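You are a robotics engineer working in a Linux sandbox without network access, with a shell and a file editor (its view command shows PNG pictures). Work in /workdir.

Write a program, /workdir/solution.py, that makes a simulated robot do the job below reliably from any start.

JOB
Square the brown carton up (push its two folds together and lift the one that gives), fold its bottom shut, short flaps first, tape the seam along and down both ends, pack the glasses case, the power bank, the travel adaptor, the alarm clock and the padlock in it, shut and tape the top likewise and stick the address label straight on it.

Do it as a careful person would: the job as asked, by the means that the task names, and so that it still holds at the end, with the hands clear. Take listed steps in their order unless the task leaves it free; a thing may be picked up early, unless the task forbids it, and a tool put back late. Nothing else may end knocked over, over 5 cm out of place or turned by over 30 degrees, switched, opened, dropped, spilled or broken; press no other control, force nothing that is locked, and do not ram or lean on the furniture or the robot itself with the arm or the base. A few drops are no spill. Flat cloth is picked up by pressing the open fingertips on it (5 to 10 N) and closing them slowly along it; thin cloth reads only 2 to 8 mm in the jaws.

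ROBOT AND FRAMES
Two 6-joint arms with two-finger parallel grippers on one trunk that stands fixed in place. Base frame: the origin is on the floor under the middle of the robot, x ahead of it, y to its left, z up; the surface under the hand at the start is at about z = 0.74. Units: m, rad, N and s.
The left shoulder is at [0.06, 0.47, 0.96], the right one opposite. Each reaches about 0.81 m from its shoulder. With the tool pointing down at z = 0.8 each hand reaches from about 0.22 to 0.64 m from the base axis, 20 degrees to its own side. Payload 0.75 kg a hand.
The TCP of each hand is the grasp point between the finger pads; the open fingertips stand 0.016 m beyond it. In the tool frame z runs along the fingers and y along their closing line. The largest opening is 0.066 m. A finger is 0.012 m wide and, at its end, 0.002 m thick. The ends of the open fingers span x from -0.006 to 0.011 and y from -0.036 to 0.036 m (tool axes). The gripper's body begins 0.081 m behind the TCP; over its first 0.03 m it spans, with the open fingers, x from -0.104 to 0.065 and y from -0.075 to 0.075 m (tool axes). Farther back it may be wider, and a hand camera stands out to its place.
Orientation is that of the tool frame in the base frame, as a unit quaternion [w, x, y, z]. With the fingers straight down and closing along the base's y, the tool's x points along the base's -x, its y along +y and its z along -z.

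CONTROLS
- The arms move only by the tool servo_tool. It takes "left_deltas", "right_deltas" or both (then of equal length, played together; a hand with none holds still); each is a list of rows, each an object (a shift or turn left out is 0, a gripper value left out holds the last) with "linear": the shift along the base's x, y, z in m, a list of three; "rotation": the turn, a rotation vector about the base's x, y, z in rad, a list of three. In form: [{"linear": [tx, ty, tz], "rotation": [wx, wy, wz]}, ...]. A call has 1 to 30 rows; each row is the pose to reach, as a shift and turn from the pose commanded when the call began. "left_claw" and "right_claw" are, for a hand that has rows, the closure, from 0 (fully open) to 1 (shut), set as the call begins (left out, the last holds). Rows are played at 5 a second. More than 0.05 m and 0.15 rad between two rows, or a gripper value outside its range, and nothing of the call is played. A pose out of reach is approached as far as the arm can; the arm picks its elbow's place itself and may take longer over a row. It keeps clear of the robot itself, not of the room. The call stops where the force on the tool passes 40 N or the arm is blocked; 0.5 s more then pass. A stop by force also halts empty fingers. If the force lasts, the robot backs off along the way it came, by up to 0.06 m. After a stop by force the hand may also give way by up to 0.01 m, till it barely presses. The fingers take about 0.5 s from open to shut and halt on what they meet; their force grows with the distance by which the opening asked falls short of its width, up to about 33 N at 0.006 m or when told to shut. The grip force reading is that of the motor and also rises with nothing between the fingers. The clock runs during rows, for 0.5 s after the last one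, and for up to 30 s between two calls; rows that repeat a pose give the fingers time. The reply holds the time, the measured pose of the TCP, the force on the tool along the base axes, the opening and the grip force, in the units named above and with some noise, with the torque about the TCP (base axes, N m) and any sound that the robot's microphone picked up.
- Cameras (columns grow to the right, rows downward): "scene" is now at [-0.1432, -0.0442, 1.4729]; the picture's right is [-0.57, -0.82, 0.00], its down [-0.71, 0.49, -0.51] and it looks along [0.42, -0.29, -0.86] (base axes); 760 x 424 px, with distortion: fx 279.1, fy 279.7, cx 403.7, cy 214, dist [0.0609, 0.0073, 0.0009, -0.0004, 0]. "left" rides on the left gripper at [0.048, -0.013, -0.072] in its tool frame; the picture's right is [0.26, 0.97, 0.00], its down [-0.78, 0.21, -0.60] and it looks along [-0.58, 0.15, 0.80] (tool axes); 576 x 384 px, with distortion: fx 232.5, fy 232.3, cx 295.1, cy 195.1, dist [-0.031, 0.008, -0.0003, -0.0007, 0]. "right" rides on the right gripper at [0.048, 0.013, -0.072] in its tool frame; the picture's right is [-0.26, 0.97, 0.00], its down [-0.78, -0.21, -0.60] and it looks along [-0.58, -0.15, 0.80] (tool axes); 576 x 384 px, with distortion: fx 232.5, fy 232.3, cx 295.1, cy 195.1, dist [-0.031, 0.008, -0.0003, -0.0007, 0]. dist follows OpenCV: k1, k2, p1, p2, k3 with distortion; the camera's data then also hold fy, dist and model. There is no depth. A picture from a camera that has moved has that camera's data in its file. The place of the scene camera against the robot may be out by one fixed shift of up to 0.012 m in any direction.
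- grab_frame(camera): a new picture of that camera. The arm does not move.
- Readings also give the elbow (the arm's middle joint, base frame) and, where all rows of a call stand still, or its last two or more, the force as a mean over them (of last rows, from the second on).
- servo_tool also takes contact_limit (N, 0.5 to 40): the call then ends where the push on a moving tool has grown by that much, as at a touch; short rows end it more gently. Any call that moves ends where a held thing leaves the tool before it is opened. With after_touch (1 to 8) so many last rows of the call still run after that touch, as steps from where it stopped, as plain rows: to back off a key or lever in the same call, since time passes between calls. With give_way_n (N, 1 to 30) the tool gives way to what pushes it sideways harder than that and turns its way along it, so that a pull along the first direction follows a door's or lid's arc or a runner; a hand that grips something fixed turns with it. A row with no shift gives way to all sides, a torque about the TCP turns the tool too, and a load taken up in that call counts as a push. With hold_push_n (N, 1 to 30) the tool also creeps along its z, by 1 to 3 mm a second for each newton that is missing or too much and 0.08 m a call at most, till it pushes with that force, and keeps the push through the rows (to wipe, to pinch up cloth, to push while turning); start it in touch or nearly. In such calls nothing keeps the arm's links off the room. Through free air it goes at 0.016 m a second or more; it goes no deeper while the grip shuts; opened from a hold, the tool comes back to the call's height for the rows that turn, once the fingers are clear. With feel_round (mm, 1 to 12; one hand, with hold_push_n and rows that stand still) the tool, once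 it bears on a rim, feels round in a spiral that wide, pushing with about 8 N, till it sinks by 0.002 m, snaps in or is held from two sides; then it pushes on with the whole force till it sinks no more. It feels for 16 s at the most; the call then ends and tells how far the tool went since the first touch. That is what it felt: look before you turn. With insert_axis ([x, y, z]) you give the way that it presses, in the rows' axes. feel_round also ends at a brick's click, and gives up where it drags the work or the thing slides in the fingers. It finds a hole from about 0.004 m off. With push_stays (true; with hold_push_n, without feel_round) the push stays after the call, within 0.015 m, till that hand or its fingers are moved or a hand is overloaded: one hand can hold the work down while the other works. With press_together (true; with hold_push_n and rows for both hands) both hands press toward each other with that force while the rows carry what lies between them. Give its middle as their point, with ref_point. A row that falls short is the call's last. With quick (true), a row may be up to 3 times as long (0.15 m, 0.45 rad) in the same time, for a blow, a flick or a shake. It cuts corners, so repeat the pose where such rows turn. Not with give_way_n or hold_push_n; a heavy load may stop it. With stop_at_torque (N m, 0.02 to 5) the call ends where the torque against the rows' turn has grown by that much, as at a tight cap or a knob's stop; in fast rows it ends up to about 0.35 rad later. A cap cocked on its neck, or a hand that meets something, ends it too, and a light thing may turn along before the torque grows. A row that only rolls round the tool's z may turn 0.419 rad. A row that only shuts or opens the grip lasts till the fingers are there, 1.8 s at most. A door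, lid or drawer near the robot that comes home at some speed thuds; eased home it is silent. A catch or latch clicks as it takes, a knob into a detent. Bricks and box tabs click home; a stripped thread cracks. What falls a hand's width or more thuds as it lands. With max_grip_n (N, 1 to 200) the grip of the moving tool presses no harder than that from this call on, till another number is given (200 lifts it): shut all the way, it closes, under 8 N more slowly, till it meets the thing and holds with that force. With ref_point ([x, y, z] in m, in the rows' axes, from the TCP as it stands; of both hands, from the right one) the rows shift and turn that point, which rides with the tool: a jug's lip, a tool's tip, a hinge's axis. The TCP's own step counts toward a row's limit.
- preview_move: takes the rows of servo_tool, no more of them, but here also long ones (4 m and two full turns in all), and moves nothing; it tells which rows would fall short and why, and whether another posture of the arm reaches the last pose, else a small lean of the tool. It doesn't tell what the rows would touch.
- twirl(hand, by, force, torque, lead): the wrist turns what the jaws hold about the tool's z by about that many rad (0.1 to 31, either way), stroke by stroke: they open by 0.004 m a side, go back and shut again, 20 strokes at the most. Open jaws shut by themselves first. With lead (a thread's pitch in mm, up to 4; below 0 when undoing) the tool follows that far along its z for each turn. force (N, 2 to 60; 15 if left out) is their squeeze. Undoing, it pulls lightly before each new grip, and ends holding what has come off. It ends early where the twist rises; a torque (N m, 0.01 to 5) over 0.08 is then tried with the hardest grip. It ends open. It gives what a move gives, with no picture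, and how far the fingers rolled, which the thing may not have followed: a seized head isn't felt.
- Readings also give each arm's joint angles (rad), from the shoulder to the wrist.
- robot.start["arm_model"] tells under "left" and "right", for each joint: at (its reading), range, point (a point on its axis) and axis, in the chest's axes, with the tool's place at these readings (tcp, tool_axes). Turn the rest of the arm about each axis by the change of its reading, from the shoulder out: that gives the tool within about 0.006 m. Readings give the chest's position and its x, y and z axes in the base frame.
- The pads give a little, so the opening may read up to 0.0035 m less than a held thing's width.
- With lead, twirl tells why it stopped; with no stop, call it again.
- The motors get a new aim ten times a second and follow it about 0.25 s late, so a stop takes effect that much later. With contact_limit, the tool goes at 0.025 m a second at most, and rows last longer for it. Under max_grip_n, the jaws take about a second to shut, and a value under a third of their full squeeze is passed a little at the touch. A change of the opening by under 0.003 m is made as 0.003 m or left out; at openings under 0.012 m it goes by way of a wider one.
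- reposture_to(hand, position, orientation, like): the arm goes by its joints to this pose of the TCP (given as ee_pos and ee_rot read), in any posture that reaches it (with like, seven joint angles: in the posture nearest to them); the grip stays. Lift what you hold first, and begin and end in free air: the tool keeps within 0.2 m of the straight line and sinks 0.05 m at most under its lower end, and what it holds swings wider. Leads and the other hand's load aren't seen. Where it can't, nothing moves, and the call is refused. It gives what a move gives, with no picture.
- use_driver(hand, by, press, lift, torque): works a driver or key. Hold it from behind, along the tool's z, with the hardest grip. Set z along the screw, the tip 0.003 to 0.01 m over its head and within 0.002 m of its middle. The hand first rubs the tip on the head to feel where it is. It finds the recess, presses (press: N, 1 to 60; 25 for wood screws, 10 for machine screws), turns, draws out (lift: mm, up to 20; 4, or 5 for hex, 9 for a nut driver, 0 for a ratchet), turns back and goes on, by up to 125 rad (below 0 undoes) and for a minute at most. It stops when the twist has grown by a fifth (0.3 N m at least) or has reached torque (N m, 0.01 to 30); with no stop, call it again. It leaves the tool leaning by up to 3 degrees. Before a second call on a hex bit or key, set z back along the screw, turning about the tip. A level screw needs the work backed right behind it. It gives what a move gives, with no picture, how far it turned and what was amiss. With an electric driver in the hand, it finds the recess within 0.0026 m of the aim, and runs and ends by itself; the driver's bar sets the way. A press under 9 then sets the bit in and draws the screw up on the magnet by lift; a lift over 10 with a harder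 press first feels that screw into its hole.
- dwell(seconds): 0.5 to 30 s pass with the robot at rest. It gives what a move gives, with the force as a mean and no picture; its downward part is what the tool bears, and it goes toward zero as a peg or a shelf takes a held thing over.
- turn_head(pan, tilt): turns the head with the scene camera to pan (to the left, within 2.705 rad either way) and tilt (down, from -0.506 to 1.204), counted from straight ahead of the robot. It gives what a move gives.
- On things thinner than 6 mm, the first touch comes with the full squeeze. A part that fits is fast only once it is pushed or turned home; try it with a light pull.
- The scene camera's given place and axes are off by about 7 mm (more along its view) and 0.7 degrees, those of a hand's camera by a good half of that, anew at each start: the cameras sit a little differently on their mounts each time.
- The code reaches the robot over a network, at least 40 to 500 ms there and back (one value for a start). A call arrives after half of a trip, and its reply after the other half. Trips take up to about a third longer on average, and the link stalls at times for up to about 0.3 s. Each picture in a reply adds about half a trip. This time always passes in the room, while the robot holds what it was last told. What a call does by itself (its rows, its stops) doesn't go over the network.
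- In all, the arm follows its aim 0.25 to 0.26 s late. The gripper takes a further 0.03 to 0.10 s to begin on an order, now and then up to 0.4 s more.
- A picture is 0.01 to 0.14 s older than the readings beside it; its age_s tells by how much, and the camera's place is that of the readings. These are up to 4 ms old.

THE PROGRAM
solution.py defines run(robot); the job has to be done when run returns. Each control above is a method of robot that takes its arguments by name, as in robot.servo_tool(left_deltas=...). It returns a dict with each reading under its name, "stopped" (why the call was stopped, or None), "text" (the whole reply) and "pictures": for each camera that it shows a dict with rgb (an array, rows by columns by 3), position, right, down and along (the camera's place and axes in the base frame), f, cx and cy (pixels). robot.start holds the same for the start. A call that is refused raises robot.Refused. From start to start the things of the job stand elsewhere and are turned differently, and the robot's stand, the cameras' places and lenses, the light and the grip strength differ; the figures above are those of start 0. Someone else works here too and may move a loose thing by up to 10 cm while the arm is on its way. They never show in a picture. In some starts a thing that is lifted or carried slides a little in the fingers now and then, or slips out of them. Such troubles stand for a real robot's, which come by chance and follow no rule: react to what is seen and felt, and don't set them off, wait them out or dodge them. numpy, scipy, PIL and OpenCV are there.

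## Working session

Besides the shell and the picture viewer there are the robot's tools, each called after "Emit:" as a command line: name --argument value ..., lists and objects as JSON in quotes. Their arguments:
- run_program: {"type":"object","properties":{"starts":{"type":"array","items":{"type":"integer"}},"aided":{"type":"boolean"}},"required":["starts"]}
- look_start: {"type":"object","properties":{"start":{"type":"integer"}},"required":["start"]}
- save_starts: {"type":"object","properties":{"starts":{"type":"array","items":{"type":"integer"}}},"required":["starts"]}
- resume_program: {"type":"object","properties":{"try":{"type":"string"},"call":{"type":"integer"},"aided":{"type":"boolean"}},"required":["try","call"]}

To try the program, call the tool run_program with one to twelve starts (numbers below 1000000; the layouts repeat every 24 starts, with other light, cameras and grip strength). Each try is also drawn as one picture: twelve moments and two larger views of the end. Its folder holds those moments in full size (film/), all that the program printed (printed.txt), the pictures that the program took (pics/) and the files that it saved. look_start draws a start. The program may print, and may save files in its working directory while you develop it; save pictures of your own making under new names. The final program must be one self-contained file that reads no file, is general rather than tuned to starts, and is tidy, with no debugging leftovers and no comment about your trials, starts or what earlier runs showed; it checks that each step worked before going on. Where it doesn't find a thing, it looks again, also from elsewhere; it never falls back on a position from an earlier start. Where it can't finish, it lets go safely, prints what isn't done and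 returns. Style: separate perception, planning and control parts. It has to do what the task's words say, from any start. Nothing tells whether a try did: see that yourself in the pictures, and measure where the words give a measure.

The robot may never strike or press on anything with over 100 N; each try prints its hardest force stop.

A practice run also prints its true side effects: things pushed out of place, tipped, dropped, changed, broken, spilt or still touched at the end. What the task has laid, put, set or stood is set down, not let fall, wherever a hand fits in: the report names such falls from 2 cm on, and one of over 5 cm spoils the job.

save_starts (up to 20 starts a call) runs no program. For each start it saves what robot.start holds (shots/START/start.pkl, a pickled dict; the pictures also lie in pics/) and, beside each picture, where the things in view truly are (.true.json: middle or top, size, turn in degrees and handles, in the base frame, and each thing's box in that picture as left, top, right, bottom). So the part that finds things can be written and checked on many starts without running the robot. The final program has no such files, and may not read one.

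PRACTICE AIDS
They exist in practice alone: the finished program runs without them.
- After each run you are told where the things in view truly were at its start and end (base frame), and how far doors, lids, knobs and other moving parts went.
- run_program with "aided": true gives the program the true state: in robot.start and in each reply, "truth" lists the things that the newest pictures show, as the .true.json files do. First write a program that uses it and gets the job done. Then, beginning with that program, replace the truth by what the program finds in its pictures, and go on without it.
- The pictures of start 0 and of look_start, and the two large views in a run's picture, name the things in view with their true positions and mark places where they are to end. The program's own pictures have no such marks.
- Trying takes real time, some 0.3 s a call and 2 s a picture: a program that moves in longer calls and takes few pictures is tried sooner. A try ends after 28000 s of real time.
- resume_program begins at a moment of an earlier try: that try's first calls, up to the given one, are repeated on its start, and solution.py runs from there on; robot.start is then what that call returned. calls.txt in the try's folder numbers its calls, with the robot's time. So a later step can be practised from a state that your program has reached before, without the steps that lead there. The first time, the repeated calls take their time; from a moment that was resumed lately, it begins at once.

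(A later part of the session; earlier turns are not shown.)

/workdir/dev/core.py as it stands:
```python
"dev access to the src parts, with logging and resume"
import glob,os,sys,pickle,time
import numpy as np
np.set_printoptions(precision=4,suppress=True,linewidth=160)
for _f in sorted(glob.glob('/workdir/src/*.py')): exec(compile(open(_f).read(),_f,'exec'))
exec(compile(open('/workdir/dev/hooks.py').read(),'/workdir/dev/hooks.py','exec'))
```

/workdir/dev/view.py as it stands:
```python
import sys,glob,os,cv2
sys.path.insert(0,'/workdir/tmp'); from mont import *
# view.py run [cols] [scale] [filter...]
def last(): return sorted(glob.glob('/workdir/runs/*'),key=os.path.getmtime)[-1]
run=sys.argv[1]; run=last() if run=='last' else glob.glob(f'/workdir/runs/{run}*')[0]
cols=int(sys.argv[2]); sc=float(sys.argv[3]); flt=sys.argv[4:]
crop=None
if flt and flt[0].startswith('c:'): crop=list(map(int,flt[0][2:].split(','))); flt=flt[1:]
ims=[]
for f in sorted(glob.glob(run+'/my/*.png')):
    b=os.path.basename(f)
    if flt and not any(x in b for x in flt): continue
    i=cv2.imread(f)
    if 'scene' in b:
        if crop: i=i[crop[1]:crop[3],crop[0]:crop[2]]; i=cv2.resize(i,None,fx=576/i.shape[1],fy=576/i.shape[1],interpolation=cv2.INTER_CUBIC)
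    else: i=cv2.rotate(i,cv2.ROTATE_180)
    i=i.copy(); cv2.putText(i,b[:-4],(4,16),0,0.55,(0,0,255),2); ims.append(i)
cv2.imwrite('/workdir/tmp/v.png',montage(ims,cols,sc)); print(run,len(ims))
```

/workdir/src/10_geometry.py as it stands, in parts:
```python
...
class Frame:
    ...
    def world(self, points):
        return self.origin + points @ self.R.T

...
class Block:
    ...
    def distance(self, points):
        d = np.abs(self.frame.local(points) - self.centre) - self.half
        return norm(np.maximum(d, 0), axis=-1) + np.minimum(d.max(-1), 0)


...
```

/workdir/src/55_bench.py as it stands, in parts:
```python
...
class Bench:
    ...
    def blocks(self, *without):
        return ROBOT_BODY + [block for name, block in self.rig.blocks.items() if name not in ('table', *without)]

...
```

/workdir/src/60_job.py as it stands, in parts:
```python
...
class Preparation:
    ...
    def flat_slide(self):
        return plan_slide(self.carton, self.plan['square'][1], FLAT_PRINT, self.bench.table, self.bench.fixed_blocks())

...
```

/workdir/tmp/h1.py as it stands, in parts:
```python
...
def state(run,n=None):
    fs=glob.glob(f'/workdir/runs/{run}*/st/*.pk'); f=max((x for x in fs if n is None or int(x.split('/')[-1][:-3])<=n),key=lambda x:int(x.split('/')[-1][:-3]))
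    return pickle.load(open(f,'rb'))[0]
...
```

```bash
cd /workdir; cat src/66_taping.py src/68_packing.py src/70_labelling.py; cat dev/hooks.py; cat dev/ev
```

```text
# ======================================================================== the job: taping an end

HAND_OVER = 9                                      # the place of the seam at which the left hand makes way for the gun
Line = namedtuple('Line', 'frame top')             # the seam, placed as the hand with the gun has to aim for it


class Taping(Shutting):
    """Tapes the seam while the left hand holds the flaps down."""

    def take_gun(self):
        rig, bench, arm = self.rig, self.bench, self.rig.right
        frame = bench.find('gun', bench.look())
        if frame is None:
            raise Trouble('the tape gun is not to be seen')
        bench.note('gun', frame)
        rig.travel('right', frame.pose(at_gun(back=0.08)), [frame.pose(at_gun())], claw=0)
        rig.move(0.08, right=frame.pose(at_gun(back=0.06)))
        seen = bench.find('gun', bench.look('right'), frame)
        if seen is None or frame.gap(seen)[0] > 0.02 or frame.gap(seen)[1] > 10:
            raise Trouble('the tape gun is not where it was')
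        grasp = seen.pose(at_gun())
        rig.move(0.05, right=[seen.pose(at_gun(back=0.03)), grasp])
        rig.grip('right', 1, 6, max_grip_n=200)
        if not 0.014 < arm.opening < 0.028:
            raise Trouble('the fingers missed the tape gun')
        hand = gun_in_hand(GUN_DROOP)
        arm.load, arm.held = (GUN_MASS, (GUN_CENTRE - GUN_GRIP) @ hand), gun_balls()
        arm.push_point = (ROLLER - GUN_GRIP) @ hand
        arm.taken = 'gun', seen, seen.pose(at_gun(GUN_DROOP))
        bench.note('gun', None)
        rig.move(0.08, right=shifted(grasp, 0.1 * Z))

    def sight(self, top):
        """Rest the roller on the near flap and see how it stands to the seam."""
        rig, arm, beside = self.rig, self.rig.right, self.carton.moved(w=-0.04)
        rig.travel('right', beside.pose(taping(-0.1, 0.05, 15, top)), self.carton.poses(taping_way(top)), margin=0.015)
        arm.push = -3.5 * Z
        rig.move(0.03, right=beside.pose(taping(-0.1, 0.01, 15, top)))
        view, (p, R) = self.bench.look(), arm.pose
        felt = p + R @ arm.push_point
        seam = find_seam(view, self.carton, top) or self.carton
        roller = find_roller(view, felt, R @ gun_in_hand(GUN_DROOP).T)
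        arm.push = ZERO
        rig.move(0.06, right=beside.pose(taping(-0.1, 0.04, 15, top)))
        if roller is None:
            raise Trouble('the roller is not to be made out')
        self.bench.note('carton', seam, standing_carton(seam, top, SHUT))
        error = felt - view.on_level(view.project(roller), top + ROLLER_RADIUS)[0]
        print('SIGHT', seam, error @ seam.R)
        return Line(Frame(*(seam.origin + error)[:2], seam.yaw), top + error[2])

    def roll(self, line, steps):
        """Take the roller through steps; the left hand pushes the other way, so that the carton stays."""
        rig = self.rig
        for u, height, tilt, along, up in steps:
            rig.right.push, rig.left.push = along * line.frame.U + up * Z, rig.left.push * Z - 0.7 * along * line.frame.U
            rig.move(0.03 if along or up else 0.05, 0.4, right=line.frame.pose(taping(u, height, tilt, line.top)), left=rig.left.aim)

    def stick(self, line, place, tries):
        """Press the tape on at a place, if need be harder and a little aside; gives the line on which it took, or None."""
        for aside, harder in ((0, 1), (0, 1.35), (0.007, 1.3), (-0.007, 1.3), (0.013, 1.3), (-0.013, 1.3))[:tries]:
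            trial = Line(line.frame.moved(w=aside), line.top)
            if aside:
                self.roll(trial, [place * (1, 1, 1, -0.3, -0.3)])
            self.roll(trial, [place * (1, 1, 1, harder, harder)])
            if self.rig.heard('rip'):
                print('STUCK', place[:2], aside, harder)
                return trial
        return None

    def anchor(self, top):
        """Hold the carton with the left hand on its far left corner, out of the gun's way."""
        self.rig.move(0.06, claws={'left': 0.8}, left=self.carton.poses([anchoring(top, 0.02), anchoring(top)]))
        self.rig.press(3, left=-12 * Z)

    def lay_strip(self, line, top, numbers):
        """Lay one strip of tape over these places of the seam, and cut it off."""
        rig, taken = self.rig, []
        rig.sounds.clear()
        for number in numbers:
            if number == HAND_OVER and len(numbers) == len(SEAM):
                if not any(taken[2:]):
                    raise Trouble('the tape does not take')
                rig.press(left=ZERO)
                rig.move(0.06, left=shifted(rig.left.aim, 0.025 * Z + 0.02 * self.carton.U))
                self.anchor(top)
            self.roll(line, TAPE_LEADS.get(number, ()) if taken else tape_lead(number))
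            taken_along = number in (1, len(SEAM) - 1) and taken and taken[-1]
            taken.append(self.stick(line, TAPE_PLACES[number], 2 if taken_along else 6))
            line = taken[-1] or line
        self.roll(line, tape_cut(numbers[-1]))

    def find_bare(self, top):
        """The places of the shut carton's seam that have no tape; the right hand looks at the wall on its side."""
        rig, frame = self.rig, self.carton
        scene = self.bench.look()
        wall = frame.at(0, -HALF_U, top - 0.02)
        rig.travel('right', viewing_postures(rig.look('right'), wall, -frame.U, (0.18, 0.3), self.bench.blocks())[0])
        hand = self.bench.look('right')
        self.withdraw('right')
        return [number for number in range(len(SEAM)) if not shows_tape(hand if number < 2 else scene, frame, top, number)]

    def tape_shut(self, top, stage):
        """Hold the flaps shut and tape them, then go over whatever the pictures show bare."""
        rig = self.rig
        for passes_left in reversed(range(4)):
            self.withdraw()
            near, _, far, _ = self.find_standing(top, FOLDED, SHUT)
            sprung = min(near, far) < 75
            bare = range(len(SEAM)) if sprung else self.find_bare(top)
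            print('BARE', bare)
            if not bare:
                return
            if not passes_left:
                raise Trouble('the seam stays partly bare')
            if sprung:
                self.hold_shut(top, stage)
            else:
                self.bring(stage, top, SHUT)
                rig.travel('left', self.carton.pose(shifted(anchoring(top, 0.04), 0.04 * Y)), [self.carton.pose(anchoring(top))])
                self.anchor(top)
            self.take_gun()
            line = self.sight(top)
            for strip in np.split(bare, 1 + np.flatnonzero(np.diff(bare) > 1)):
                self.lay_strip(line, top, strip)
            rig.press(left=ZERO)
            rig.move(0.06, left=shifted(rig.left.aim, 0.04 * Z + 0.06 * self.carton.U))
            self.set_down('right', *rig.right.taken)


# ======================================================================== the job: turning the carton over, packing

class Packing(Taping):
    """Turns the carton onto its taped bottom and puts the items in."""

    def __init__(self, robot):
        super().__init__(robot)
        self.packed = set()            # what was carried toward the carton and has not been seen outside since

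    def find_turned(self):
        """How far the carton has been turned over. Its outline is the same every way up, so the tape has to tell."""
        self.withdraw()
        self.find_standing(HIGH_TOP, SHUT)
        view = self.bench.look()
        for angle in (0, 90):
            if sum(shows_tape(view, self.carton, HIGH_TOP, number, angle) for number in range(2, 14)) > 4:
                return angle
        return 180

    def turn_over(self):
        """Squeeze the carton between the open hands and turn it onto its bottom."""
        for _ in range(4):
            angle = self.find_turned()
            if angle == 180:
                return
            if angle == 0:
                self.bring('turn over', HIGH_TOP, SHUT)
            steps = TURNING_OVER if angle == 0 else ((90, 0.84), (90, 0.88)) + TURNING_OVER[5:]
            frames = frames_between(self.carton.moved(w=-0.05 * sin(angle)), self.plan['pack'][1], len(steps) - 3)
            self.squeeze(frames[:1] + frames + frames[-1:] * 2, [partial(turning_over, *step) for step in steps], 11, 0.6)
        raise Trouble('the carton does not turn over')

    def stow(self, name):
        """Put an item into the carton, if the right hand can take it where it lies; whether it could."""
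        rig, bench, way = self.rig, self.bench, self.carton.poses(stowing(name))
        rating, hold = max((rate_hold_here('right', name, hold, bench.places[name], bench.blocks(*ITEMS),
                                           bench.loose_blocks(name)), hold) for hold in holds(name, True))
        if rating <= 0:
            return False
        self.withdraw('left')
        self.take('right', name, hold)
        self.packed.add(name)
        rig.travel('right', way[0], way[1:])
        rig.move(0.1, right=way[1:3])
        rig.move(0.04, right=way[3])
        self.release('right')
        rig.move(0.1, right=way[2::-1])
        return True

    def hand_across(self, name, by_stages=True):
        return self.carry(name, 4.0 * self.for_packing(name, SPOTS, self.carton), by_stages)

    def find_outside(self):
        """The items that lie outside the carton."""
        bench, view = self.bench, self.bench.look()
        for name in ITEMS:
            frame = bench.refind(name, view)
            if frame and self.rig.blocks['carton'].distance(frame.at(0, 0, LOW_TOP)) > 0:
                bench.note(name, frame)
                self.packed.discard(name)
            elif name not in self.packed:
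                raise Trouble(f'the {name} is not to be seen')
        return [name for name in ITEMS if name not in self.packed]

    def pack_next(self):
        """Bring on the first item that waits or, if that has no way, another; whether one was waiting."""
        self.bring('pack', LOW_TOP, OPEN)
        waiting = self.find_outside()
        if waiting and not (self.stow(waiting[0]) or self.hand_across(waiting[0], False) or any(map(self.stow, waiting[1:]))
                            or any(map(self.hand_across, self.easiest_first(waiting))) or any(map(self.drag, waiting))):
            raise Trouble('there is no way to pack the ' + ', '.join(waiting))
        return bool(waiting)

    def pack(self):
        self.repeat(self.pack_next)


# ======================================================================== the job: the label

class Labelling(Packing):
    """Peels the label off its feeder and sticks it on the shut top."""

    def find_stuck_label(self):
        """The label's frame on the carton's top, or None."""
        self.withdraw()
        self.find_standing(LOW_TOP, SHUT)
        label = find_label(self.bench.look(), LOW_TOP, self.bench.area(self.carton, 0.17))
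        return label if label and self.rig.blocks['carton'].distance(label.at(0, 0, LOW_TOP)) < 0.01 else None

    def peel(self, skew):
        rig = self.rig
        self.relocate('label')
        above, before, pinch, lifted = way = self.bench.places['label'].poses(peeling(skew))
        rig.travel('left', above, way[1:], claw=0.5, margin=0.012)
        rig.move(0.04, left=[before, pinch])
        rig.grip('left', 1, 6, max_grip_n=200)
        rig.move(0.05, left=lifted)
        if self.bench.find('label', self.bench.look(), self.bench.places['label']):
            raise Trouble('the label stays on its feeder')
        rig.left.held = label_balls(skew)

    def lay(self, skew):
        """Lay the label down, far end first. The right hand pins it while the left comes off its glue."""
        rig, frame = self.rig, self.carton
        way, pin = frame.poses(laying(skew)), LABEL_SPOT.at(0.015, 0, 0)
        rig.travel('left', way[0], way[1:] + frame.poses(leaving_label(skew)), margin=0.015)
        rig.left.empty()
        rig.move(0.03, left=way[1:])
        rig.travel('right', frame.pose(dabbing(pin, 0.04)), [frame.pose(dabbing(pin))], claw=1, margin=0.012)
        rig.move(0.04, right=frame.pose(dabbing(pin)))
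        rig.press(2, right=-10 * Z)
        rig.grip('left', 0.88, 5)
        rig.move(0.02, left=frame.poses(leaving_label(skew)))
        rig.right.push = ZERO
        rig.move(0.05, right=frame.pose(dabbing(pin, 0.04)))

    def dab(self, label):
        """Press the label on, spot by spot."""
        rig, frame = self.rig, self.carton
        points = [frame.local(label.at(w, u, 0)) for u in (-0.025, 0.025) for w in np.sign(u) * np.linspace(-0.056, 0.056, 7)]
        rig.travel('right', frame.pose(dabbing(points[0], 0.04)), [frame.pose(dabbing(point)) for point in points], claw=1)
        for point in points:
            rig.move(0.06, right=frame.poses([dabbing(point, 0.015), dabbing(point)]))
            rig.press(2, right=-8 * Z)
            rig.right.push = ZERO
            rig.move(0.06, right=frame.pose(dabbing(point, 0.015)))

    def stick_label(self):
        if self.find_stuck_label() is None:
            self.bring('label', LOW_TOP, SHUT)
            self.peel(self.plan['label'][0].skew)
            self.lay(self.plan['label'][0].skew)
        self.dab(self.find_stuck_label() or Frame(*self.carton.world(LABEL_SPOT.origin)[:2], self.carton.yaw + LABEL_SPOT.yaw))
        label = self.find_stuck_label()
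        if label is None:
            raise Trouble('the label is not on the carton')
        if abs(wrap(label.yaw - self.carton.yaw, 90)) > 8:
            raise Trouble('the label sits askew')


import os,sys,glob,pickle,time
class Dev: n=0; truth={}; clock=0; quiet=False; job=None
_call=Rig.call
def _logged(s,control,**a):
    Dev.n+=1; r=_call(s,control,**a); Dev.clock=r.get('clock',Dev.clock)
    for t in r.get('truth',[]): Dev.truth[t['name']]=dict(t,n=Dev.n)
    if control in('servo_tool','reposture_to'):
        for k in SIDES:
            if k+'_deltas' in a or a.get('hand')==k:
                h=s.arms[k]; p,R=h.pose; dp,dR=h.aim
                print(f"[{Dev.n} t={Dev.clock:.0f}] {k[0]} p={p.round(3)} e={((p-dp)*1000).round().astype(int)} re={deg(rotvec_of(R@dR.T)).round().astype(int)} f={np.round(r[k+'_wrist_force']).astype(int)} op={h.opening}")
    for l in r['text'].split('\n'):
        if l.startswith(('heard','stopped')) or 'leant' in l: print('   >>',Dev.n,l[:150])
    if control=='grab_frame':
        c=a['camera']; os.makedirs('my',exist_ok=True); p=r['pictures'][c]; name=f'my/{Dev.n:03d}_{c}'; cv2.imwrite(name+'.png',p['rgb'][:,:,::-1])
        pickle.dump({'pic':{k:v for k,v in p.items() if k!='rgb'},'truth':r.get('truth'),'arms':{k:dict(s.arms[k].__dict__) for k in SIDES},'scene_error':s.scene_error},open(name+'.pkl','wb'))
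    return r
Rig.call=_logged
def save(rig):
    os.makedirs('st',exist_ok=True); rb=rig.robot; rig.robot=None
    pickle.dump((Dev.job or rig,Dev.n,Dev.truth),open(f'st/{Dev.n}.pk','wb')); rig.robot=rb
def _saving(f):
    def g(s,*a,**k):
        try: return f(s,*a,**k)
        finally: save(s)
    return g
for _n in('play','reposture','wait'): setattr(Rig,_n,_saving(getattr(Rig,_n)))
def flaps(*only):
    out=[]; o2=[]
    for n,t in Dev.truth.items():
        if t['n']!=Dev.n: continue
        if 'now' in t:
            if abs(t['now'])>0.5: out.append(f"{n.replace('brown carton ','').replace(' flap','').replace(' wall','').replace(' bottom','B').replace(' top','T')}={t['now']:g}")
        elif n=='brown carton' or any(o in n for o in only) or ('tape' in n and 'gun' not in n): o2.append(f"{n.split()[-1]} {t.get('centre',t.get('top'))} yaw {t.get('yaw')} tilt {t.get('tilt')}")
    print('    T',' '.join(sorted(out)),'|','; '.join(o2))
def see(rig,c='scene',*only):
    rig.call('grab_frame',camera=c); flaps(*only); save(rig)
def begin(robot,state=None):
    sys.stdout=open('log.txt','w',buffering=1); rig=Rig(robot)
    if state:
        f=glob.glob(f"/workdir/runs/{state[0]:03d}_*{state[2] if len(state)>2 else str()}/st/{state[1]}.pk*")[0]; d=pickle.load(open(f,'rb'))
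        if f.endswith('pk'):
            o,Dev.n,Dev.truth=d; getattr(o,'rig',o).robot=robot; return o
        Dev.n,Dev.truth=d['n'],d['truth']
        for k,h in rig.arms.items(): e=d[k]; h.offsets=e['off']; h.commanded=e['cp'],e['cR']; h.posture=e['dq']; h.direction=e['dir']; h.reading=e['q']; h.read_position=e['rp']; h.opening=e['open']
        rig.right.mount=np.r_[rad([-0.41,-0.37,0.13]),0.0047,0.0001,-0.0033]; rig.left.mount=np.r_[rad([-0.14,-0.25,0.33]),0,-0.0003,0.0044]
    return rig
def errs(j):
    o=[]
    for k,f in j.bench.places.items():
        t=Dev.truth.get({'label':'address label','carton':'brown carton left wall','gun':'tape gun'}.get(k,k))
        if t and f and k!='carton':
            c=f.moved(w=0.0135*(k=='padlock')); o.append(f"{k.split()[-1][:4]} {((c.origin-t['centre'])[:2]*1000).round().astype(int)} {wrap(f.yaw-t['yaw'],90):.0f}")
    print('ERR',Dev.n,'; '.join(o))
_solve=Calibration.solve
def _s(s):
    r=_solve(s); print('CAL share',round(r,2)); return r
Calibration.solve=_s
_plan_move=plan_move
def plan_move(name,*a):
    c=_plan_move(name,*a); print('MOVE',name,c and (c.side,c.hold,c.spot)); return c
def ctruth():
    T=Dev.truth; o={}
    for k,t in T.items():
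        if 'now' in t and t['n']>=Dev.n-1: o[k.replace('brown carton ','').replace(' flap','').replace(' wall','').replace(' bottom','B').replace(' top','T')]=t['now']
    t=T.get('brown carton'); s=f"{t['centre']} yaw {t['yaw']+90:.1f} tilt {t.get('tilt')}" if t and t['n']>=Dev.n-1 else ''
    return s+' '+' '.join(f'{k}={v:g}' for k,v in o.items() if abs(v)>0.5)
_fc=Bench.fit_carton
def _fit(s,*a,**k):
    r=_fc(s,*a,**k); print('FIT',Dev.n,s.places['carton'],np.round(r,1),'| T',ctruth()); return r
Bench.fit_carton=_fit
def steps(robot,cls,todo,state=None):
    import traceback
    j=begin(robot,state)
    if state: j.__class__=cls
    else: j=cls(robot)
    Dev.job=j
    try:
        for s in todo:
            print('STEP',getattr(s,'__name__',s),Dev.n); save(j.rig)
            if isinstance(s,str): j.attempt(getattr(j,s))
            else: s(j)
        print('DONE',Dev.n); save(j.rig)
    except Exception: print('FAILED',Dev.n,''.join(traceback.format_exc().splitlines(True)[-12:]))
Dev.watch=None
def _watching(f):
    def g(s,*a,**k):
        r=f(s,*a,**k)
        if Dev.watch:
            for c in Dev.watch: s.call('grab_frame',camera=c)
            print('  T',ctruth())
        return r
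    return g
Rig.move=_watching(Rig.move); Rig.wait=_watching(Rig.wait)
def watch(*c):
    def f(j): Dev.watch=c
    return f
def fin(j): Dev.watch=None; j.withdraw(); j.rig.call('grab_frame',camera='scene'); print('  T',ctruth())

def gtruth(j):
    T=Dev.truth; t=T.get('red tape gun'); b=T.get('brown carton inside') 
    if not t or t['n']!=Dev.n or not j.rig.right.taken: return ''
    p,R=j.rig.right.pose; G=R@gun_in_hand(GUN_DROOP).T
    c=vec(*t['centre']); a=unit(c-vec(*t['handles'][0])); Gt=spin(np.cross(unit(G@vec(0.0939,0.0179,0)),a))@G; rt=c+Gt@ROLLER
    F=Frame(*b['top'][:2],wrap(b['yaw']+90,180)) if b and b['n']==Dev.n else j.carton
    return f"roller {(F.local(rt)*1000).round()} box {F} z {b['top'][2] if b else 0} {'' if b and b['n']==Dev.n else 'old'}"
_w2=Rig.move
def _mv(s,*a,**k):
    r=_w2(s,*a,**k)
    if Dev.watch and Dev.job.rig.right.taken and Dev.job.rig.right.taken[0]=='gun': print('  G',gtruth(Dev.job))
    return r
Rig.move=_mv

def whole(robot,state=None,first=0,last=99,extra={}):
    "the whole job, or steps first..last after a resume"
    import traceback
    j=begin(robot,state)
    if state: j.__class__=Labelling
    else: j=Labelling(robot)
    Dev.job=j; t0=time.process_time()
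    try:
        for k,(what,*step) in list(enumerate(job_steps(j)))[first:last+1]:
            print('STEP',k,what,Dev.n,'t=%.0f cpu=%.0f'%(Dev.clock,time.process_time()-t0)); save(j.rig); Dev.watch=extra.get(k)
            j.attempt(*step)
        print('DONE',Dev.n,'t=%.0f cpu=%.0f'%(Dev.clock,time.process_time()-t0)); save(j.rig)
    except Exception: print('FAILED',Dev.n,''.join(traceback.format_exc().splitlines(True)[-12:]))
#!/bin/bash
# dev/ev RUN : the events of whole runs
for d in /workdir/runs/$1*; do echo "== $(basename $d)"; grep -E '^[a-z_]+: |^FAILED|^DONE|Error|Trouble|^BARE|^SIGHT|stopped|thud|crack|^STUCK.*\] (-?0\.0[0-9]+ |0 1\.3)|^STEP' $d/log.txt | sed -E 's/^STEP ([0-9]+) [a-z ]+ ([0-9]+) t=.*/<\1:\2>/; s/^BARE range\(0, 16\)/B*/; s/^SIGHT \([^)]*\)/S/; s/^ +>> //; s/^STUCK/ST/; s/  +/ /g' | cut -c1-${2:-130} | tr '\n' ' '; echo; done
```

```bash
cd /workdir; sed -n 1,75p src/42_motions.py; cat src/00_head.py; sed -n 1,60p src/25_things.py
```

```text
# ======================================================================== planning: the hands' poses
#
# These poses are given in the carton's frame: x (W) points away from the robot, y (U) to the left along the seam.
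# `end` is +1 for the left short side and -1 for the right; `side` is +1 for the far long side and -1 for the near.

END_OF = {'left': 1, 'right': -1}

# the tube's shear, the push that brings its folds together, and the push down on the fold that rises
SQUARING = ((2, 18, 0), (8, 18, 0), (14, 15, 1), (25, 10, 1.5), (45, 6, 2), (60, 6, 4), (75, 6, 7), (90, 4, 4),
            (105, 5, 6), (116, 3, 7))
# the carton's turn about U and the height of its middle, to stand it up and to turn it over
STANDING_UP = ((0, 0.86), (25, 0.905), (50, 0.925), (75, 0.912), (90, 0.897), (90, 0.883))
TURNING_OVER = ((0, 0.897), (20, 0.928), (45, 0.938), (70, 0.932), (100, 0.905), (130, 0.888), (155, 0.865),
                (180, 0.83), (180, 0.805), (180, 0.785))
# The roller's u and height over the top, the gun's tilt, and its push along U and up: at the places where the tape is
# pressed on, one after the other, and on the ways through the air that lead to the first place of each face.
TAPE_PLACES = np.array([(-0.1405, -0.03, 50, 5, 0), (-0.1405, -0.005, 47, 5, 0.5)]
                       + [(u, 0.012, np.interp(u, (-0.115, -0.09, 0.02, 0.06, 0.115), (3, -6, -12, -18, -34)), 1.2, -4.5)
                          for u in np.clip(np.linspace(-0.118, 0.118, 12), -0.115, 0.115)]
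                       + [(0.1405, -0.006, -63, -6.5, 0), (0.1405, -0.025, -63, -6.5, 0)])
TAPE_LEADS = {0: ((-0.16, 0.035, 35, 0, 0), (-0.16, -0.03, 50, 0, 0), (-0.146, -0.03, 50, 0, 0)),
              2: ((-0.145, 0, 40, 0, 1), (-0.141, 0.021, 25, 0, 0), (-0.116, 0.021, 6, 0.5, 0)),
              14: ((0.124, 0.02, -45, 0, 0), (0.148, 0.017, -58, 0, 0), (0.148, -0.006, -63, 0, 0))}
# each item's lane (far or near) and u in the carton, the end that the hand's camera faces, and the hand's tilt
PLACES = {'glasses case': (-1, -0.043, -1, 0), 'power bank': (1, -0.068, -1, 8), 'travel adaptor': (1, 0.012, 1, 0),
          'alarm clock': (-1, 0.066, 1, 9), 'padlock': (1, 0.066, 1, 9)}
# the fingertips' place along the label, their height and their pitch as they lay it down, far end first
LAYING = ((-0.03, 0.125, 18), (-0.025, 0.08, 18), (-0.032, 0.055, 24), (-0.041, 0.03, 32), (-0.053, 0.006, 42))
LABEL_SPOT = Frame(-0.047, 0.012, -90)         # on the near flap, along the seam
GUN_GRIP = vec(-0.037, -0.017, -0.007)         # where the TCP lies in the gun's frame
GUN_LEAN, GUN_DROOP = 44, 50                   # the hand's lean toward the handle as it takes the gun, and once it hangs


def on_flat_carton(side, frame, pitch):
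    """An open hand pressed on the flat carton, leaning toward its shoulder."""
    point = vec(-0.04, 0.06, 0.75) if side == 'left' else vec(-0.02, -0.17, 0.752)
    return tip_at(point, tool(heading(frame.world(point) - SHOULDER[side]) - frame.yaw, pitch))


def at_low_fold(back=0.0):
    """The left fingertips on the table against the flat carton's left fold."""
    return tip_at(vec(-0.02, 0.1255 + back, TABLE_Z + 0.002), tool(-68, 51, -90))


LEFT_ASIDE = shifted(at_low_fold(0.08), 0.02 * Z)


def at_rising_fold(shear, back=0.0):
    """The right fingers overhanging the fold that rises."""
    point = vec(0, -0.1215 - 0.1965 * cos(shear) - back, 0.737 + 0.1965 * sin(shear))
    return tip_at(point, tool(90, np.interp(shear, (20, 70, 90, 130), (85, 120, 112, 95))), vec(-0.006, 0, 0.016))


def raising_fold(shear):
    """Past square the left hand's rail holds the wall back, so that the tube's foot slides to the right."""
    return at_rising_fold(shear, 0.12 * np.tan(rad(max(shear - 88, 0))))


def beside_lying(shear, end, gap=0.0):
    return shifted(standing_up(0, 0.84, end, gap), -0.125 / np.tan(rad(shear)) * Y)


def standing_up(angle, z, end, gap=0.0):
    """An open hand on a short wall of the tube, which has been turned up by an angle."""
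    T = turn(Y, angle)
    return tip_at(z * Z + T @ vec(0, end * (HALF_U + gap), 0.025), T @ tool(-90 * end, 0, 90 * (end > 0)))


def turning_over(angle, z, end, gap=0.0):
    """An open hand on a short wall; it comes from above before the turn and after it."""
    pitch = np.interp(angle, (0, 45, 120, 180), (-22, 0, 0, 25))
    return tip_at(vec(0, end * (HALF_U + BOARD / 2 + gap), z), turn(Y, 180 - angle) @ tool(-90 * end, pitch))


def beside_standing(top, end, gap=0.0):
"""Erect, pack, tape and label a carton with two arms.

Parts, in order: geometry, arm model, perception, planning, control, the job's steps.
Lengths are in m, forces in N; angles are in degrees, except joint angles and rotation vectors (rad).
"""
from collections import namedtuple
from functools import partial
from itertools import product

import cv2
import numpy as np
from scipy.ndimage import minimum_filter
from scipy.sparse.csgraph import dijkstra
from scipy.spatial import ConvexHull, KDTree
from scipy.spatial.transform import Rotation

SIDES = ('left', 'right')
TABLE_Z = 0.74


class Trouble(Exception):
    """A step did not go as it should."""


# ======================================================================== the things

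BOARD = 0.0035
INNER_U, INNER_W = 0.25, 0.195                 # the carton's inside, along the seam and across it
HALF_U, HALF_W = (INNER_U + BOARD) / 2, (INNER_W + BOARD) / 2
HALF_HEIGHT, FLAP = 0.0485, 0.099
HIGH_TOP = 0.9363                              # the shut face while the carton stands on its open flaps
LOW_TOP = 0.8398                               # and while it stands on its shut bottom
FLOOR = TABLE_Z + 2 * BOARD
# places (u, depth under the top) that the tape has to cover, from the right end wall over the seam to the left one
SEAM = np.array([(-0.1285, 0.031), (-0.1285, 0.012)] + [(u, 0) for u in np.linspace(-0.116, 0.116, 12)]
                + [(0.1285, 0.012), (0.1285, 0.031)])

Item = namedtuple('Item', 'length width height rounding')
ITEMS = {'glasses case': Item(0.14, 0.052, 0.034, 0.008), 'power bank': Item(0.092, 0.048, 0.022, 0.005),
         'travel adaptor': Item(0.048, 0.048, 0.038, 0.004), 'alarm clock': Item(0.056, 0.054, 0.025, 0.004),
         'padlock': Item(0.037, 0.038, 0.018, 0.002)}
SHACKLE = 0.027                                # how far it stands out of the padlock's body, along W

GUN_Z = 0.769                                  # the gun's middle plane while it lies on its side
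GUN_MASS, GUN_CENTRE = 0.37, vec(0.03, 0, 0)
ROLLER, ROLLER_RADIUS = vec(0.143, -0.048, 0), 0.012
LABEL_Z, LABEL_LENGTH, LABEL_WIDTH = 0.815, 0.13, 0.092


def tube(shear, upper=(0, 0, 0, 0), lower=(0, 0, 0, 0)):
    """The carton's walls and flaps, with the tube's axis along z and the long walls along y.

    shear is the angle of the short walls (90 is square). The flaps' angles (0 is open, 90 shut, None left out)
    come in the order near, left, far, right.
    """
    across = INNER_W * vec(sin(shear), -cos(shear), 0)
    ring = np.array([-INNER_U * Y, INNER_U * Y, INNER_U * Y + 2 * across, 2 * across - INNER_U * Y]) / 2 - across / 2
    panels = []
    for wall in range(4):
        a, b = ring[wall], ring[(wall + 1) % 4]
        along, half = unit(b - a), norm(b - a) / 2
        out = np.cross(Z, along)
        middle, hinge = (a + b + BOARD * out) / 2, HALF_HEIGHT - BOARD * (wall % 2)
        panels.append(middle + brick((-half, half), (-BOARD / 2, BOARD / 2), (-hinge, hinge)) @ [along, out, Z])
        for end, angle in ((Z, upper[wall]), (-Z, lower[wall])):
            if angle is not None:
                axes = [along, cos(angle) * out + sin(angle) * end, cos(angle) * end - sin(angle) * out]
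                flap = brick((0.003 - half, half - 0.003), (-BOARD / 2, BOARD / 2), (0, FLAP))
                panels.append(middle + hinge * end + flap @ axes)
    return panels


def lying_carton(frame, shear):
    """The panels of the tube that lies on a long wall, whose middle is the frame's origin."""
    centre = vec(0, -INNER_W / 2 * cos(shear), TABLE_Z + BOARD + INNER_W / 2 * sin(shear))
    return [frame.world(centre + panel @ [Z, Y, -X]) for panel in tube(shear)]


def standing_carton(frame, top, upper=(0, 0, 0, 0), shear=90):
    """The panels of the carton that stands round the frame's origin, with its upper creases below this top."""
    lower = (0, 0, 0, 0) if top == HIGH_TOP else (90, None, 90, None)
    return [frame.world(panel + (top - BOARD / 2 - HALF_HEIGHT) * Z) for panel in tube(shear, upper, lower)]
```

```bash
cd /workdir; dev/ev 112; awk '/STEP 3/,0' runs/112_start3/log.txt | cut -c1-150 | head -50
```

```text
== 112_start14
<0:0> <1:6> <2:45> clear_next: the glasses case is not where it was <3:123> <4:136> <5:165> <6:181> <7:233> B* S [0.0094 0.002 0.001 ] ST [ 0.1405 -0.006 ] 0 1.35 ST [ 0.1405 -0.025 ] 0 1.35 BARE [] <8:350> <9:393> <10:558> <11:627> B* tape_shut: the carton does not slide into place B* S [0.005 0.0003 0.0001] ST [0.0965 0.012 ] 0 1.35 ST [ 0.1405 -0.006 ] 0 1.35 ST [ 0.1405 -0.025 ] 0 1.35 BARE [] <12:796> DONE 929 t=2019 cpu=109 
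== 112_start16
<0:0> <1:6> <2:45> 84 stopped in row 7 (right hand): the held thing left the tool; the commanded pose is now the measured one clear_next: stopped in row 7 (right hand): the held thing left the tool; the commanded pose is now the measured one <3:142> <4:164> <5:193> <6:209> <7:261> B* S [-0.0017 -0.0003 0.0001] ST [ 0.1405 -0.006 ] 0 1.35 ST [ 0.1405 -0.025 ] 0 1.35 357 heard: thud 357 stopped in row 27 (right hand): the held thing left the tool; the commanded pose is now the measured one tape_shut: stopped in row 27 (right hand): the held thing left the tool; the commanded pose is now the measured one BARE [] <8:375> <9:418> pack_next: the fingers missed the glasses case 495 stopped in row 5 (right hand): the held thing left the tool; the commanded pose is now the measured one pack_next: stopped in row 5 (right hand): the held thing left the tool; the commanded pose is now the measured one 532 stopped in row 4 (right hand): the held thing left the tool; the commanded pose is now the measured one pack_next: stopped in row 4 (right hand): the held thing left the tool; the commanded pose is now the measured one <10:608> <11:677> B* S [-0.0068 -0.0025 0.0039] ST [ 0.1405 -0.025 ] 0 1.35 BARE [] <12:776> DONE 909 t=1974 cpu=140 
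== 112_start3
<0:0> <1:6> <2:48> clear_next: the travel adaptor is not where it was <3:126> 151 stopped in row 8 (right hand): the force on the tool passed its limit at 40 N (the readings are from after the stop); the comm slide_flat: stopped in row 8 (right hand): the force on the tool passed its limit at 40 N (the readings are from after the stop);  194 stopped in row 8 (right hand): the force on the tool passed its limit at 40 N (the readings are from after the stop); the comm slide_flat: stopped in row 8 (right hand): the force on the tool passed its limit at 40 N (the readings are from after the stop);  219 stopped in row 9 (right hand): the force on the tool passed its limit at 44 N (the readings are from after the stop); the comm slide_flat: stopped in row 9 (right hand): the force on the tool passed its limit at 44 N (the readings are from after the stop);  FAILED 228 r=_w2(s,*a,**k)  raise Stopped(stopped) core.Stopped: stopped in row 9 (right hand): the force on the tool passed its limit at 44 N (the readings are from after the stop) 
STEP 3 slide the flat carton into reach 126 t=298 cpu=57
[127 t=300] l p=[0.174 0.614 1.087] e=[-1 -2 -2] re=[0 0 0] f=[2 1 0] op=0.0659
[128 t=301] r p=[ 0.176 -0.618  1.09 ] e=[ 0 -2  1] re=[0 0 0] f=[ 2 -4  4] op=0.0659
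[130 t=304] r p=[ 0.415 -0.541  0.809] e=[1 1 1] re=[0 0 0] f=[1 0 4] op=0.0659
[131 t=306] r p=[ 0.416 -0.541  0.772] e=[1 1 4] re=[ 0 -1  0] f=[-3  0 14] op=0.0659
[132 t=307] r p=[ 0.415 -0.542  0.772] e=[1 0 3] re=[ 0 -1 -1] f=[ 0  0 25] op=0.0659
[133 t=311] r p=[ 0.377 -0.411  0.771] e=[ 3 -1  3] re=[ 1 -1 -2] f=[-7 -8 19] op=0.0648
[134 t=312] r p=[ 0.377 -0.411  0.771] e=[ 3 -1  3] re=[ 0 -1 -1] f=[-7 -4 12] op=0.0653
[135 t=314] r p=[ 0.373 -0.409  0.818] e=[-1  2  0] re=[0 0 0] f=[ 0 -1 -7] op=0.0659
[136 t=314] l p=[0.174 0.614 1.087] e=[-1 -2 -2] re=[0 0 0] f=[1 0 1] op=0.0659
[137 t=317] r p=[ 0.176 -0.616  1.09 ] e=[ 0 -1  0] re=[0 0 0] f=[ 1  0 -5] op=0.0659
[139 t=320] r p=[ 0.38  -0.417  0.811] e=[0 0 3] re=[0 0 0] f=[1 0 5] op=0.0659
[140 t=322] r p=[ 0.38  -0.417  0.77 ] e=[0 0 2] re=[0 0 0] f=[1 0 6] op=0.0659
[141 t=324] r p=[ 0.38  -0.418  0.769] e=[ 0 -1  1] re=[0 0 0] f=[-3 -1 22] op=0.0658
[142 t=327] r p=[ 0.377 -0.417  0.769] e=[-2 -9  1] re=[0 1 0] f=[-10 -11  26] op=0.065
[143 t=329] r p=[ 0.378 -0.414  0.769] e=[ 0 -5  1] re=[0 0 0] f=[-6 -3  4] op=0.0658
[144 t=330] r p=[ 0.379 -0.41   0.818] e=[ 0 -1  0] re=[0 0 0] f=[ 1 -1 -8] op=0.0659
[145 t=331] l p=[0.174 0.614 1.087] e=[-1 -2 -2] re=[0 0 0] f=[0 0 0] op=0.0659
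[146 t=334] r p=[ 0.176 -0.616  1.09 ] e=[ 0 -1  1] re=[0 0 0] f=[ 1 -1 -4] op=0.0659
[148 t=337] r p=[ 0.373 -0.415  0.809] e=[1 1 1] re=[0 0 0] f=[0 1 5] op=0.0659
[149 t=339] r p=[ 0.372 -0.416  0.77 ] e=[0 0 2] re=[0 0 0] f=[ 0  0 10] op=0.0658
[150 t=340] r p=[ 0.372 -0.416  0.77 ] e=[1 0 1] re=[ 0 -1  0] f=[ 2  0 22] op=0.0658
[151 t=343] r p=[ 0.374 -0.423  0.769] e=[ -5 -14   1] re=[0 1 1] f=[0 0 0] op=0.0659
   >> 151 stopped in row 8 (right hand): the force on the tool passed its limit at 40 N (the readings are from after the stop); the commanded pose is 
slide_flat: stopped in row 8 (right hand): the force on the tool passed its limit at 40 N (the readings are from after the stop); the commanded pose i
[152 t=344] l p=[0.174 0.614 1.087] e=[-1 -2 -2] re=[0 0 0] f=[0 1 1] op=0.0659
[152 t=344] r p=[ 0.374 -0.423  0.769] e=[-1  0  0] re=[0 0 0] f=[0 0 0] op=0.0659
[153 t=345] l p=[0.174 0.614 1.087] e=[-1 -2 -2] re=[0 0 0] f=[0 1 0] op=0.0659
[154 t=346] l p=[0.167 0.604 1.165] e=[ 0 -2 -2] re=[0 0 0] f=[-3 -2 -7] op=0.0659
[155 t=348] r p=[ 0.374 -0.423  0.769] e=[-1  0  0] re=[0 0 0] f=[ 0  0 -1] op=0.0659
[156 t=350] r p=[ 0.374 -0.425  0.847] e=[ 0 -1 -2] re=[0 0 0] f=[ 1  1 -8] op=0.0659
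[157 t=351] l p=[0.177 0.616 1.091] e=[1 0 2] re=[0 0 0] f=[3 3 5] op=0.0659
[158 t=354] r p=[ 0.174 -0.617  1.086] e=[-2 -2 -3] re=[0 0 0] f=[ 1 -1 -3] op=0.0659
[159 t=354] l p=[0.177 0.616 1.09 ] e=[1 0 1] re=[0 0 0] f=[3 2 6] op=0.0659
[160 t=355] r p=[ 0.175 -0.617  1.089] e=[ 0 -1 -1] re=[0 0 0] f=[-1 -2 -5] op=0.0659
[161 t=356] l p=[0.177 0.616 1.09 ] e=[1 0 0] re=[0 0 0] f=[3 3 5] op=0.0659
[162 t=357] r p=[ 0.175 -0.617  1.089] e=[ 0 -1  0] re=[0 0 0] f=[ 0 -1 -6] op=0.0659
[164 t=360] r p=[ 0.369 -0.426  0.811] e=[ 1 -1  2] re=[0 0 0] f=[1 0 5] op=0.0659
[165 t=361] r p=[ 0.368 -0.425  0.77 ] e=[0 0 2] re=[0 0 0] f=[ 1 -1  8] op=0.0658
[166 t=363] r p=[ 0.368 -0.426  0.77 ] e=[ 0 -1  2] re=[0 0 0] f=[ 0 -1 20] op=0.0658
[167 t=365] r p=[ 0.373 -0.397  0.769] e=[-6 13  1] re=[0 0 3] f=[-16   1  25] op=0.0659
[168 t=367] r p=[ 0.378 -0.403  0.77 ] e=[0 6 1] re=[0 0 1] f=[-6  1  8] op=0.0659
[169 t=368] r p=[ 0.379 -0.41   0.818] e=[ 0 -1  0] re=[0 0 0] f=[ 1  0 -7] op=0.0659
[170 t=369] l p=[0.176 0.616 1.089] e=[ 1  0 -1] re=[0 0 0] f=[2 1 3] op=0.0659
[171 t=372] r p=[ 0.176 -0.617  1.088] e=[ 0 -1 -2] re=[0 0 0] f=[ 0 -1 -6] op=0.0659
[173 t=375] r p=[ 0.36  -0.417  0.811] e=[ 1 -2  3] re=[0 0 0] f=[2 1 5] op=0.0659
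[174 t=377] r p=[ 0.361 -0.414  0.77 ] e=[2 0 1] re=[0 0 1] f=[2 0 5] op=0.0659
[175 t=378] r p=[ 0.36  -0.415  0.769] e=[1 0 1] re=[0 0 0] f=[ 2  0 22] op=0.0658
[176 t=383] r p=[ 0.384 -0.413  0.77 ] e=[ 6 -4  2] re=[ 0 -1  0] f=[ 7 -3  8] op=0.0654
[177 t=384] r p=[ 0.381 -0.409  0.77 ] e=[ 3 -1  2] re=[ 0 -1  0] f=[ 6  2 -5] op=0.0658
```

```bash
cd /workdir; cat tmp/h1.py | head -30; cat > tmp/a1.py <<'E'
import sys; sys.path.insert(0,'/workdir/tmp')
from h1 import *
for n in (128,130,135,137,139):
    j=state('112_start3',n)
    print(n,j.carton,j.bench.places['label'],j.bench.table, j.plan['square'][1])
j=state('112_start3',130)
print([str(f) for f in j.flat_slide()])
b=j.rig.blocks['feeder']; print(b.frame,b.centre,b.half)
for f in j.flat_slide(): print(round(b.distance(f.world(FLAT_PRINT)).min(),3),end=' ')
E
python3 tmp/a1.py; python3 dev/view.py 112_start3 2 1.6 c:230,60,680,400 129_s 138_s
```

```text
import sys; sys.path.insert(0,'/workdir/dev')
from core import *
def state(run,n=None):
    fs=glob.glob(f'/workdir/runs/{run}*/st/*.pk'); f=max((x for x in fs if n is None or int(x.split('/')[-1][:-3])<=n),key=lambda x:int(x.split('/')[-1][:-3]))
    return pickle.load(open(f,'rb'))[0]
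def who(j,side,q,skip=()):
    c,r=arm_balls(side,q,j.rig.arms[side].balls)
    return sorted((round(float((b.distance(c)-r).min()),3),k,int((b.distance(c)-r).argmin())) for k,b in j.rig.blocks.items() if k not in skip)[:3]
128 (0.4363, -0.3726, -0.5) (0.6267, -0.1198, -8.3) [ 0.3045  1.1611 -1.0924  0.2668  0.1425] (0.3900, -0.2400, 2.0)
130 (0.4369, -0.3725, -0.2) (0.6267, -0.1198, -8.3) [ 0.3045  1.1611 -1.0924  0.2668  0.1425] (0.3900, -0.2400, 2.0)
135 (0.3900, -0.2400, 2.0) (0.6267, -0.1198, -8.3) [ 0.3045  1.1611 -1.0924  0.2668  0.1425] (0.3900, -0.2400, 2.0)
137 (0.3900, -0.2400, 2.0) (0.6267, -0.1198, -8.3) [ 0.3045  1.1611 -1.0924  0.2668  0.1425] (0.3900, -0.2400, 2.0)
139 (0.4652, -0.2709, -24.3) (0.6267, -0.1198, -8.3) [ 0.3045  1.1611 -1.0924  0.2668  0.1425] (0.3900, -0.2400, 2.0)
['(0.4369, -0.3725, -0.2)', '(0.4207, -0.3504, 0.5)', '(0.4046, -0.3283, 1.3)', '(0.3884, -0.3062, 2.0)', '(0.3890, -0.2842, 2.0)', '(0.3895, -0.2621, 2.0)', '(0.3900, -0.2400, 2.0)']
(0.6267, -0.1198, -8.3) [0.0075 0.     0.4085] [0.0725 0.06   0.4085]
0.068 0.047 0.026 0.022 0.022 0.022 0.019 /workdir/runs/112_start3 2
```

View /workdir/tmp/v.png

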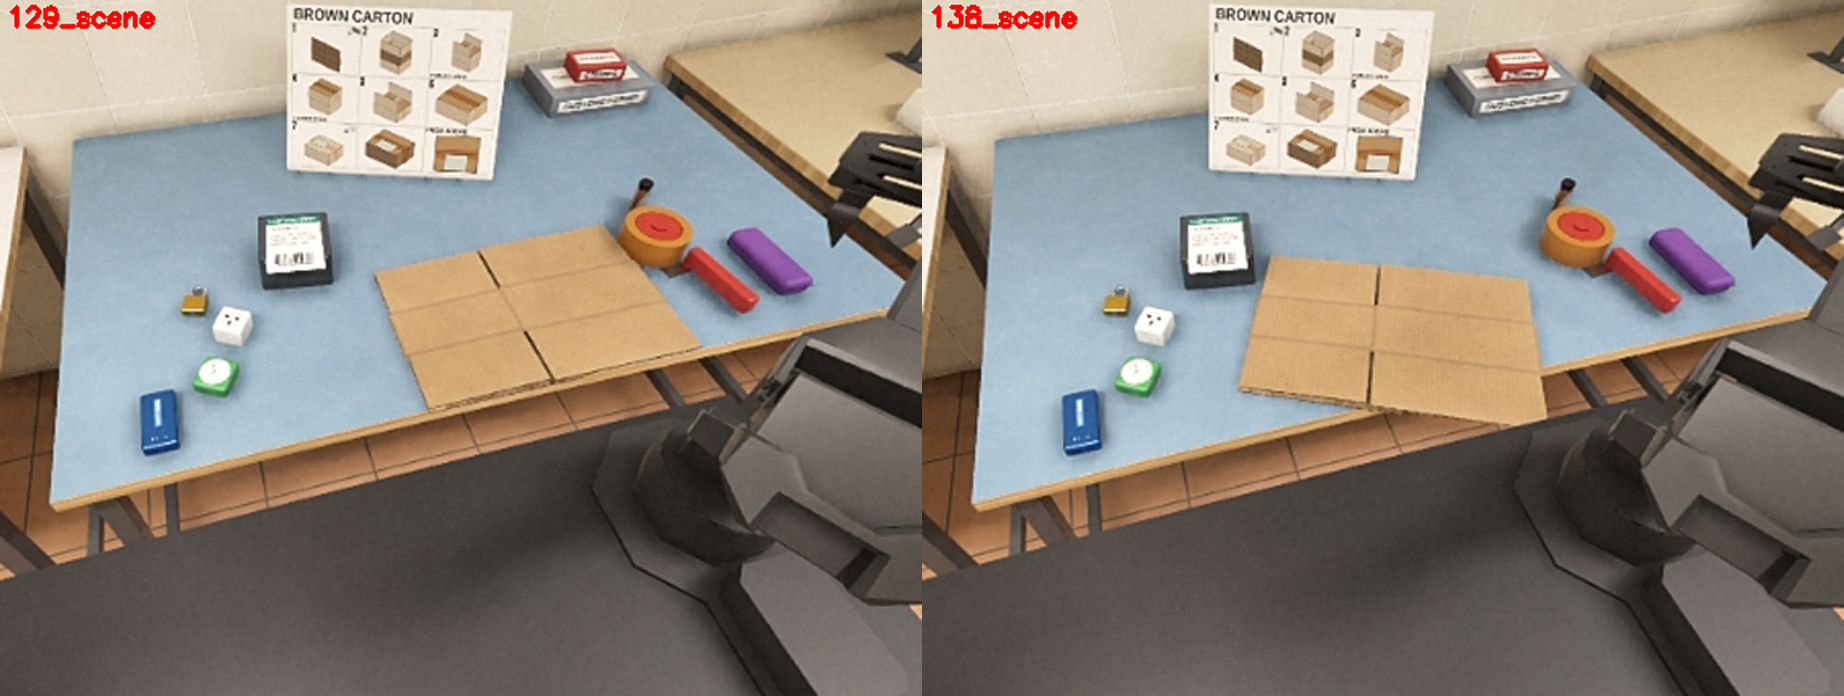

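```bash
cd /workdir; cat tmp/r1.py; cat tmp/r2.py
```

```text
"offline rehearsal of the whole job"
import sys; sys.path.insert(0,'/workdir/dev')
from fake import *
def fs(s,top,*e):
    fl=s.fl if top==s.top else OPEN; s.top,s.fl=top,fl
    s.bench.note('carton',s.carton,standing_carton(s.carton,top,fl if len(e)>1 else e[0])); return fl if len(e)>1 else e[0]
def after(name,f):
    g=getattr(Labelling,name)
    def h(s,*a,**k): r=g(s,*a,**k); f(s); return r
    setattr(Labelling,name,h)
Labelling.find_standing=fs
after('fold_far_flap',lambda s:setattr(s,'fl',(0,78,42,78))); after('fold_near_flap',lambda s:setattr(s,'fl',FOLDED)); after('hold_shut',lambda s:setattr(s,'fl',SHUT))
Labelling.find_flat=lambda s:s.withdraw()
def fl(s,shears=None,slides=(0,)):
    s.bench.note('carton',s.carton.moved(u=slides[0]),lying_carton(s.carton.moved(u=slides[0]),shears[-1] if shears else s.shear)); return shears[-1] if shears else s.shear
Labelling.find_lying=fl; after('overbend',lambda s:(setattr(s,'shear',100),s.bench.note('carton',s.carton.moved(u=-0.025),lying_carton(s.carton.moved(u=-0.025),100))))
Labelling.find_turned=lambda s:(s.withdraw(),s.turned.pop(0))[1]
Rig.heard=lambda s,w:1
core.find_seam=lambda v,f,t:f; core.find_roller=lambda v,r,a:r; core.shows_tape=lambda *a:True
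class V:
    def project(s,p): return p
    def on_level(s,p,z): return p[None]
Bench.look=lambda s,c='scene':V()
Rig.look=lambda s,c:View(FR.start['pictures'][c],type('A',(),dict(side=c,reading=np.delete(FR.start[c+'_joint angles'],2)))) 
Labelling.find_stuck_label=lambda s:(s.withdraw(),None if s.bench.places['label'] else Frame(*s.carton.world(LABEL_SPOT.origin)[:2],s.carton.yaw-90))[1]
_f=Bench.find
def f2(s,name,v,near=None):
    if name=='gun': F.width=0.02
    return None if name=='label' and s.rig.left.opening<0.03 else _f(s,name,v,near)
Bench.find=f2
after('lay',lambda s:s.bench.places.update(label=None))
_pe=Labelling.peel
def pe(s,k): F.width=0; _pe(s,k)
Labelling.peel=pe
Labelling.attempt=lambda s,step,*a,**k:step(*a)
_pd=core.plan_drag
def pd(name,f,*a):
    r=_pd(name,f,*a); print('DRAG',name[:4],r and (r[0],(r[1][2][0]-r[1][1][0]).round(2)),end=' ')
    if r: F.j.bench.note(name,Frame(*(f.origin+r[1][2][0]-r[1][1][0])[:2],f.yaw))
    return r
core.plan_drag=pd
_jf=job_for
def job_for(*a): F.j=_jf(*a); return F.j
_print=print
core.print=lambda *a,**k:None
for n in map(int,sys.argv[1:]):
    j=job_for(n,Labelling); j.top=j.fl=None; j.shear=2; j.turned=[0,180]; print('\n==',n,end=' '); t0=time.time()
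    low={k:round(float(st.rate(site.numbers[None],j.bench.table,j.bench.fixed_blocks(),-9)[0]),1) for k,(st,site) in j.plan.items()}; print({k:v for k,v in low.items() if v<0.6},end=' ')
    for what,step,*a in job_steps(j)[2:]:
        try: step(*a)
        except Trouble as e: print('\n   !!',what,e,[f'{f.name}:{f.lineno}' for f in traceback.extract_tb(e.__traceback__) if '/src/6' in f.filename or '/src/7' in f.filename][-3:],end=' '); break
        if what=='make room': print('|',end=' ')
    print(f'cpu {time.time()-t0:.0f}',end='',flush=True)
exec(open('/workdir/tmp/r1.py').read().split('for n in map(int')[0])
def upto(n,last):
    j=job_for(n,Labelling); j.top=j.fl=None; j.shear=2; j.turned=[0,180]; print('\n==',n,end=' ')
    for what,step,*a in job_steps(j)[2:last+1]:
        try: step(*a)
        except Trouble as e: print('!!',what,e); break
    return j
def who(j,side,q,skip=()):
    c,r=arm_balls(side,q,j.rig.arms[side].balls)
    return sorted((round(float((b.distance(c)-r).min()),3),k,int((b.distance(c)-r).argmin())) for k,b in j.rig.blocks.items() if k not in skip)[:3]
```

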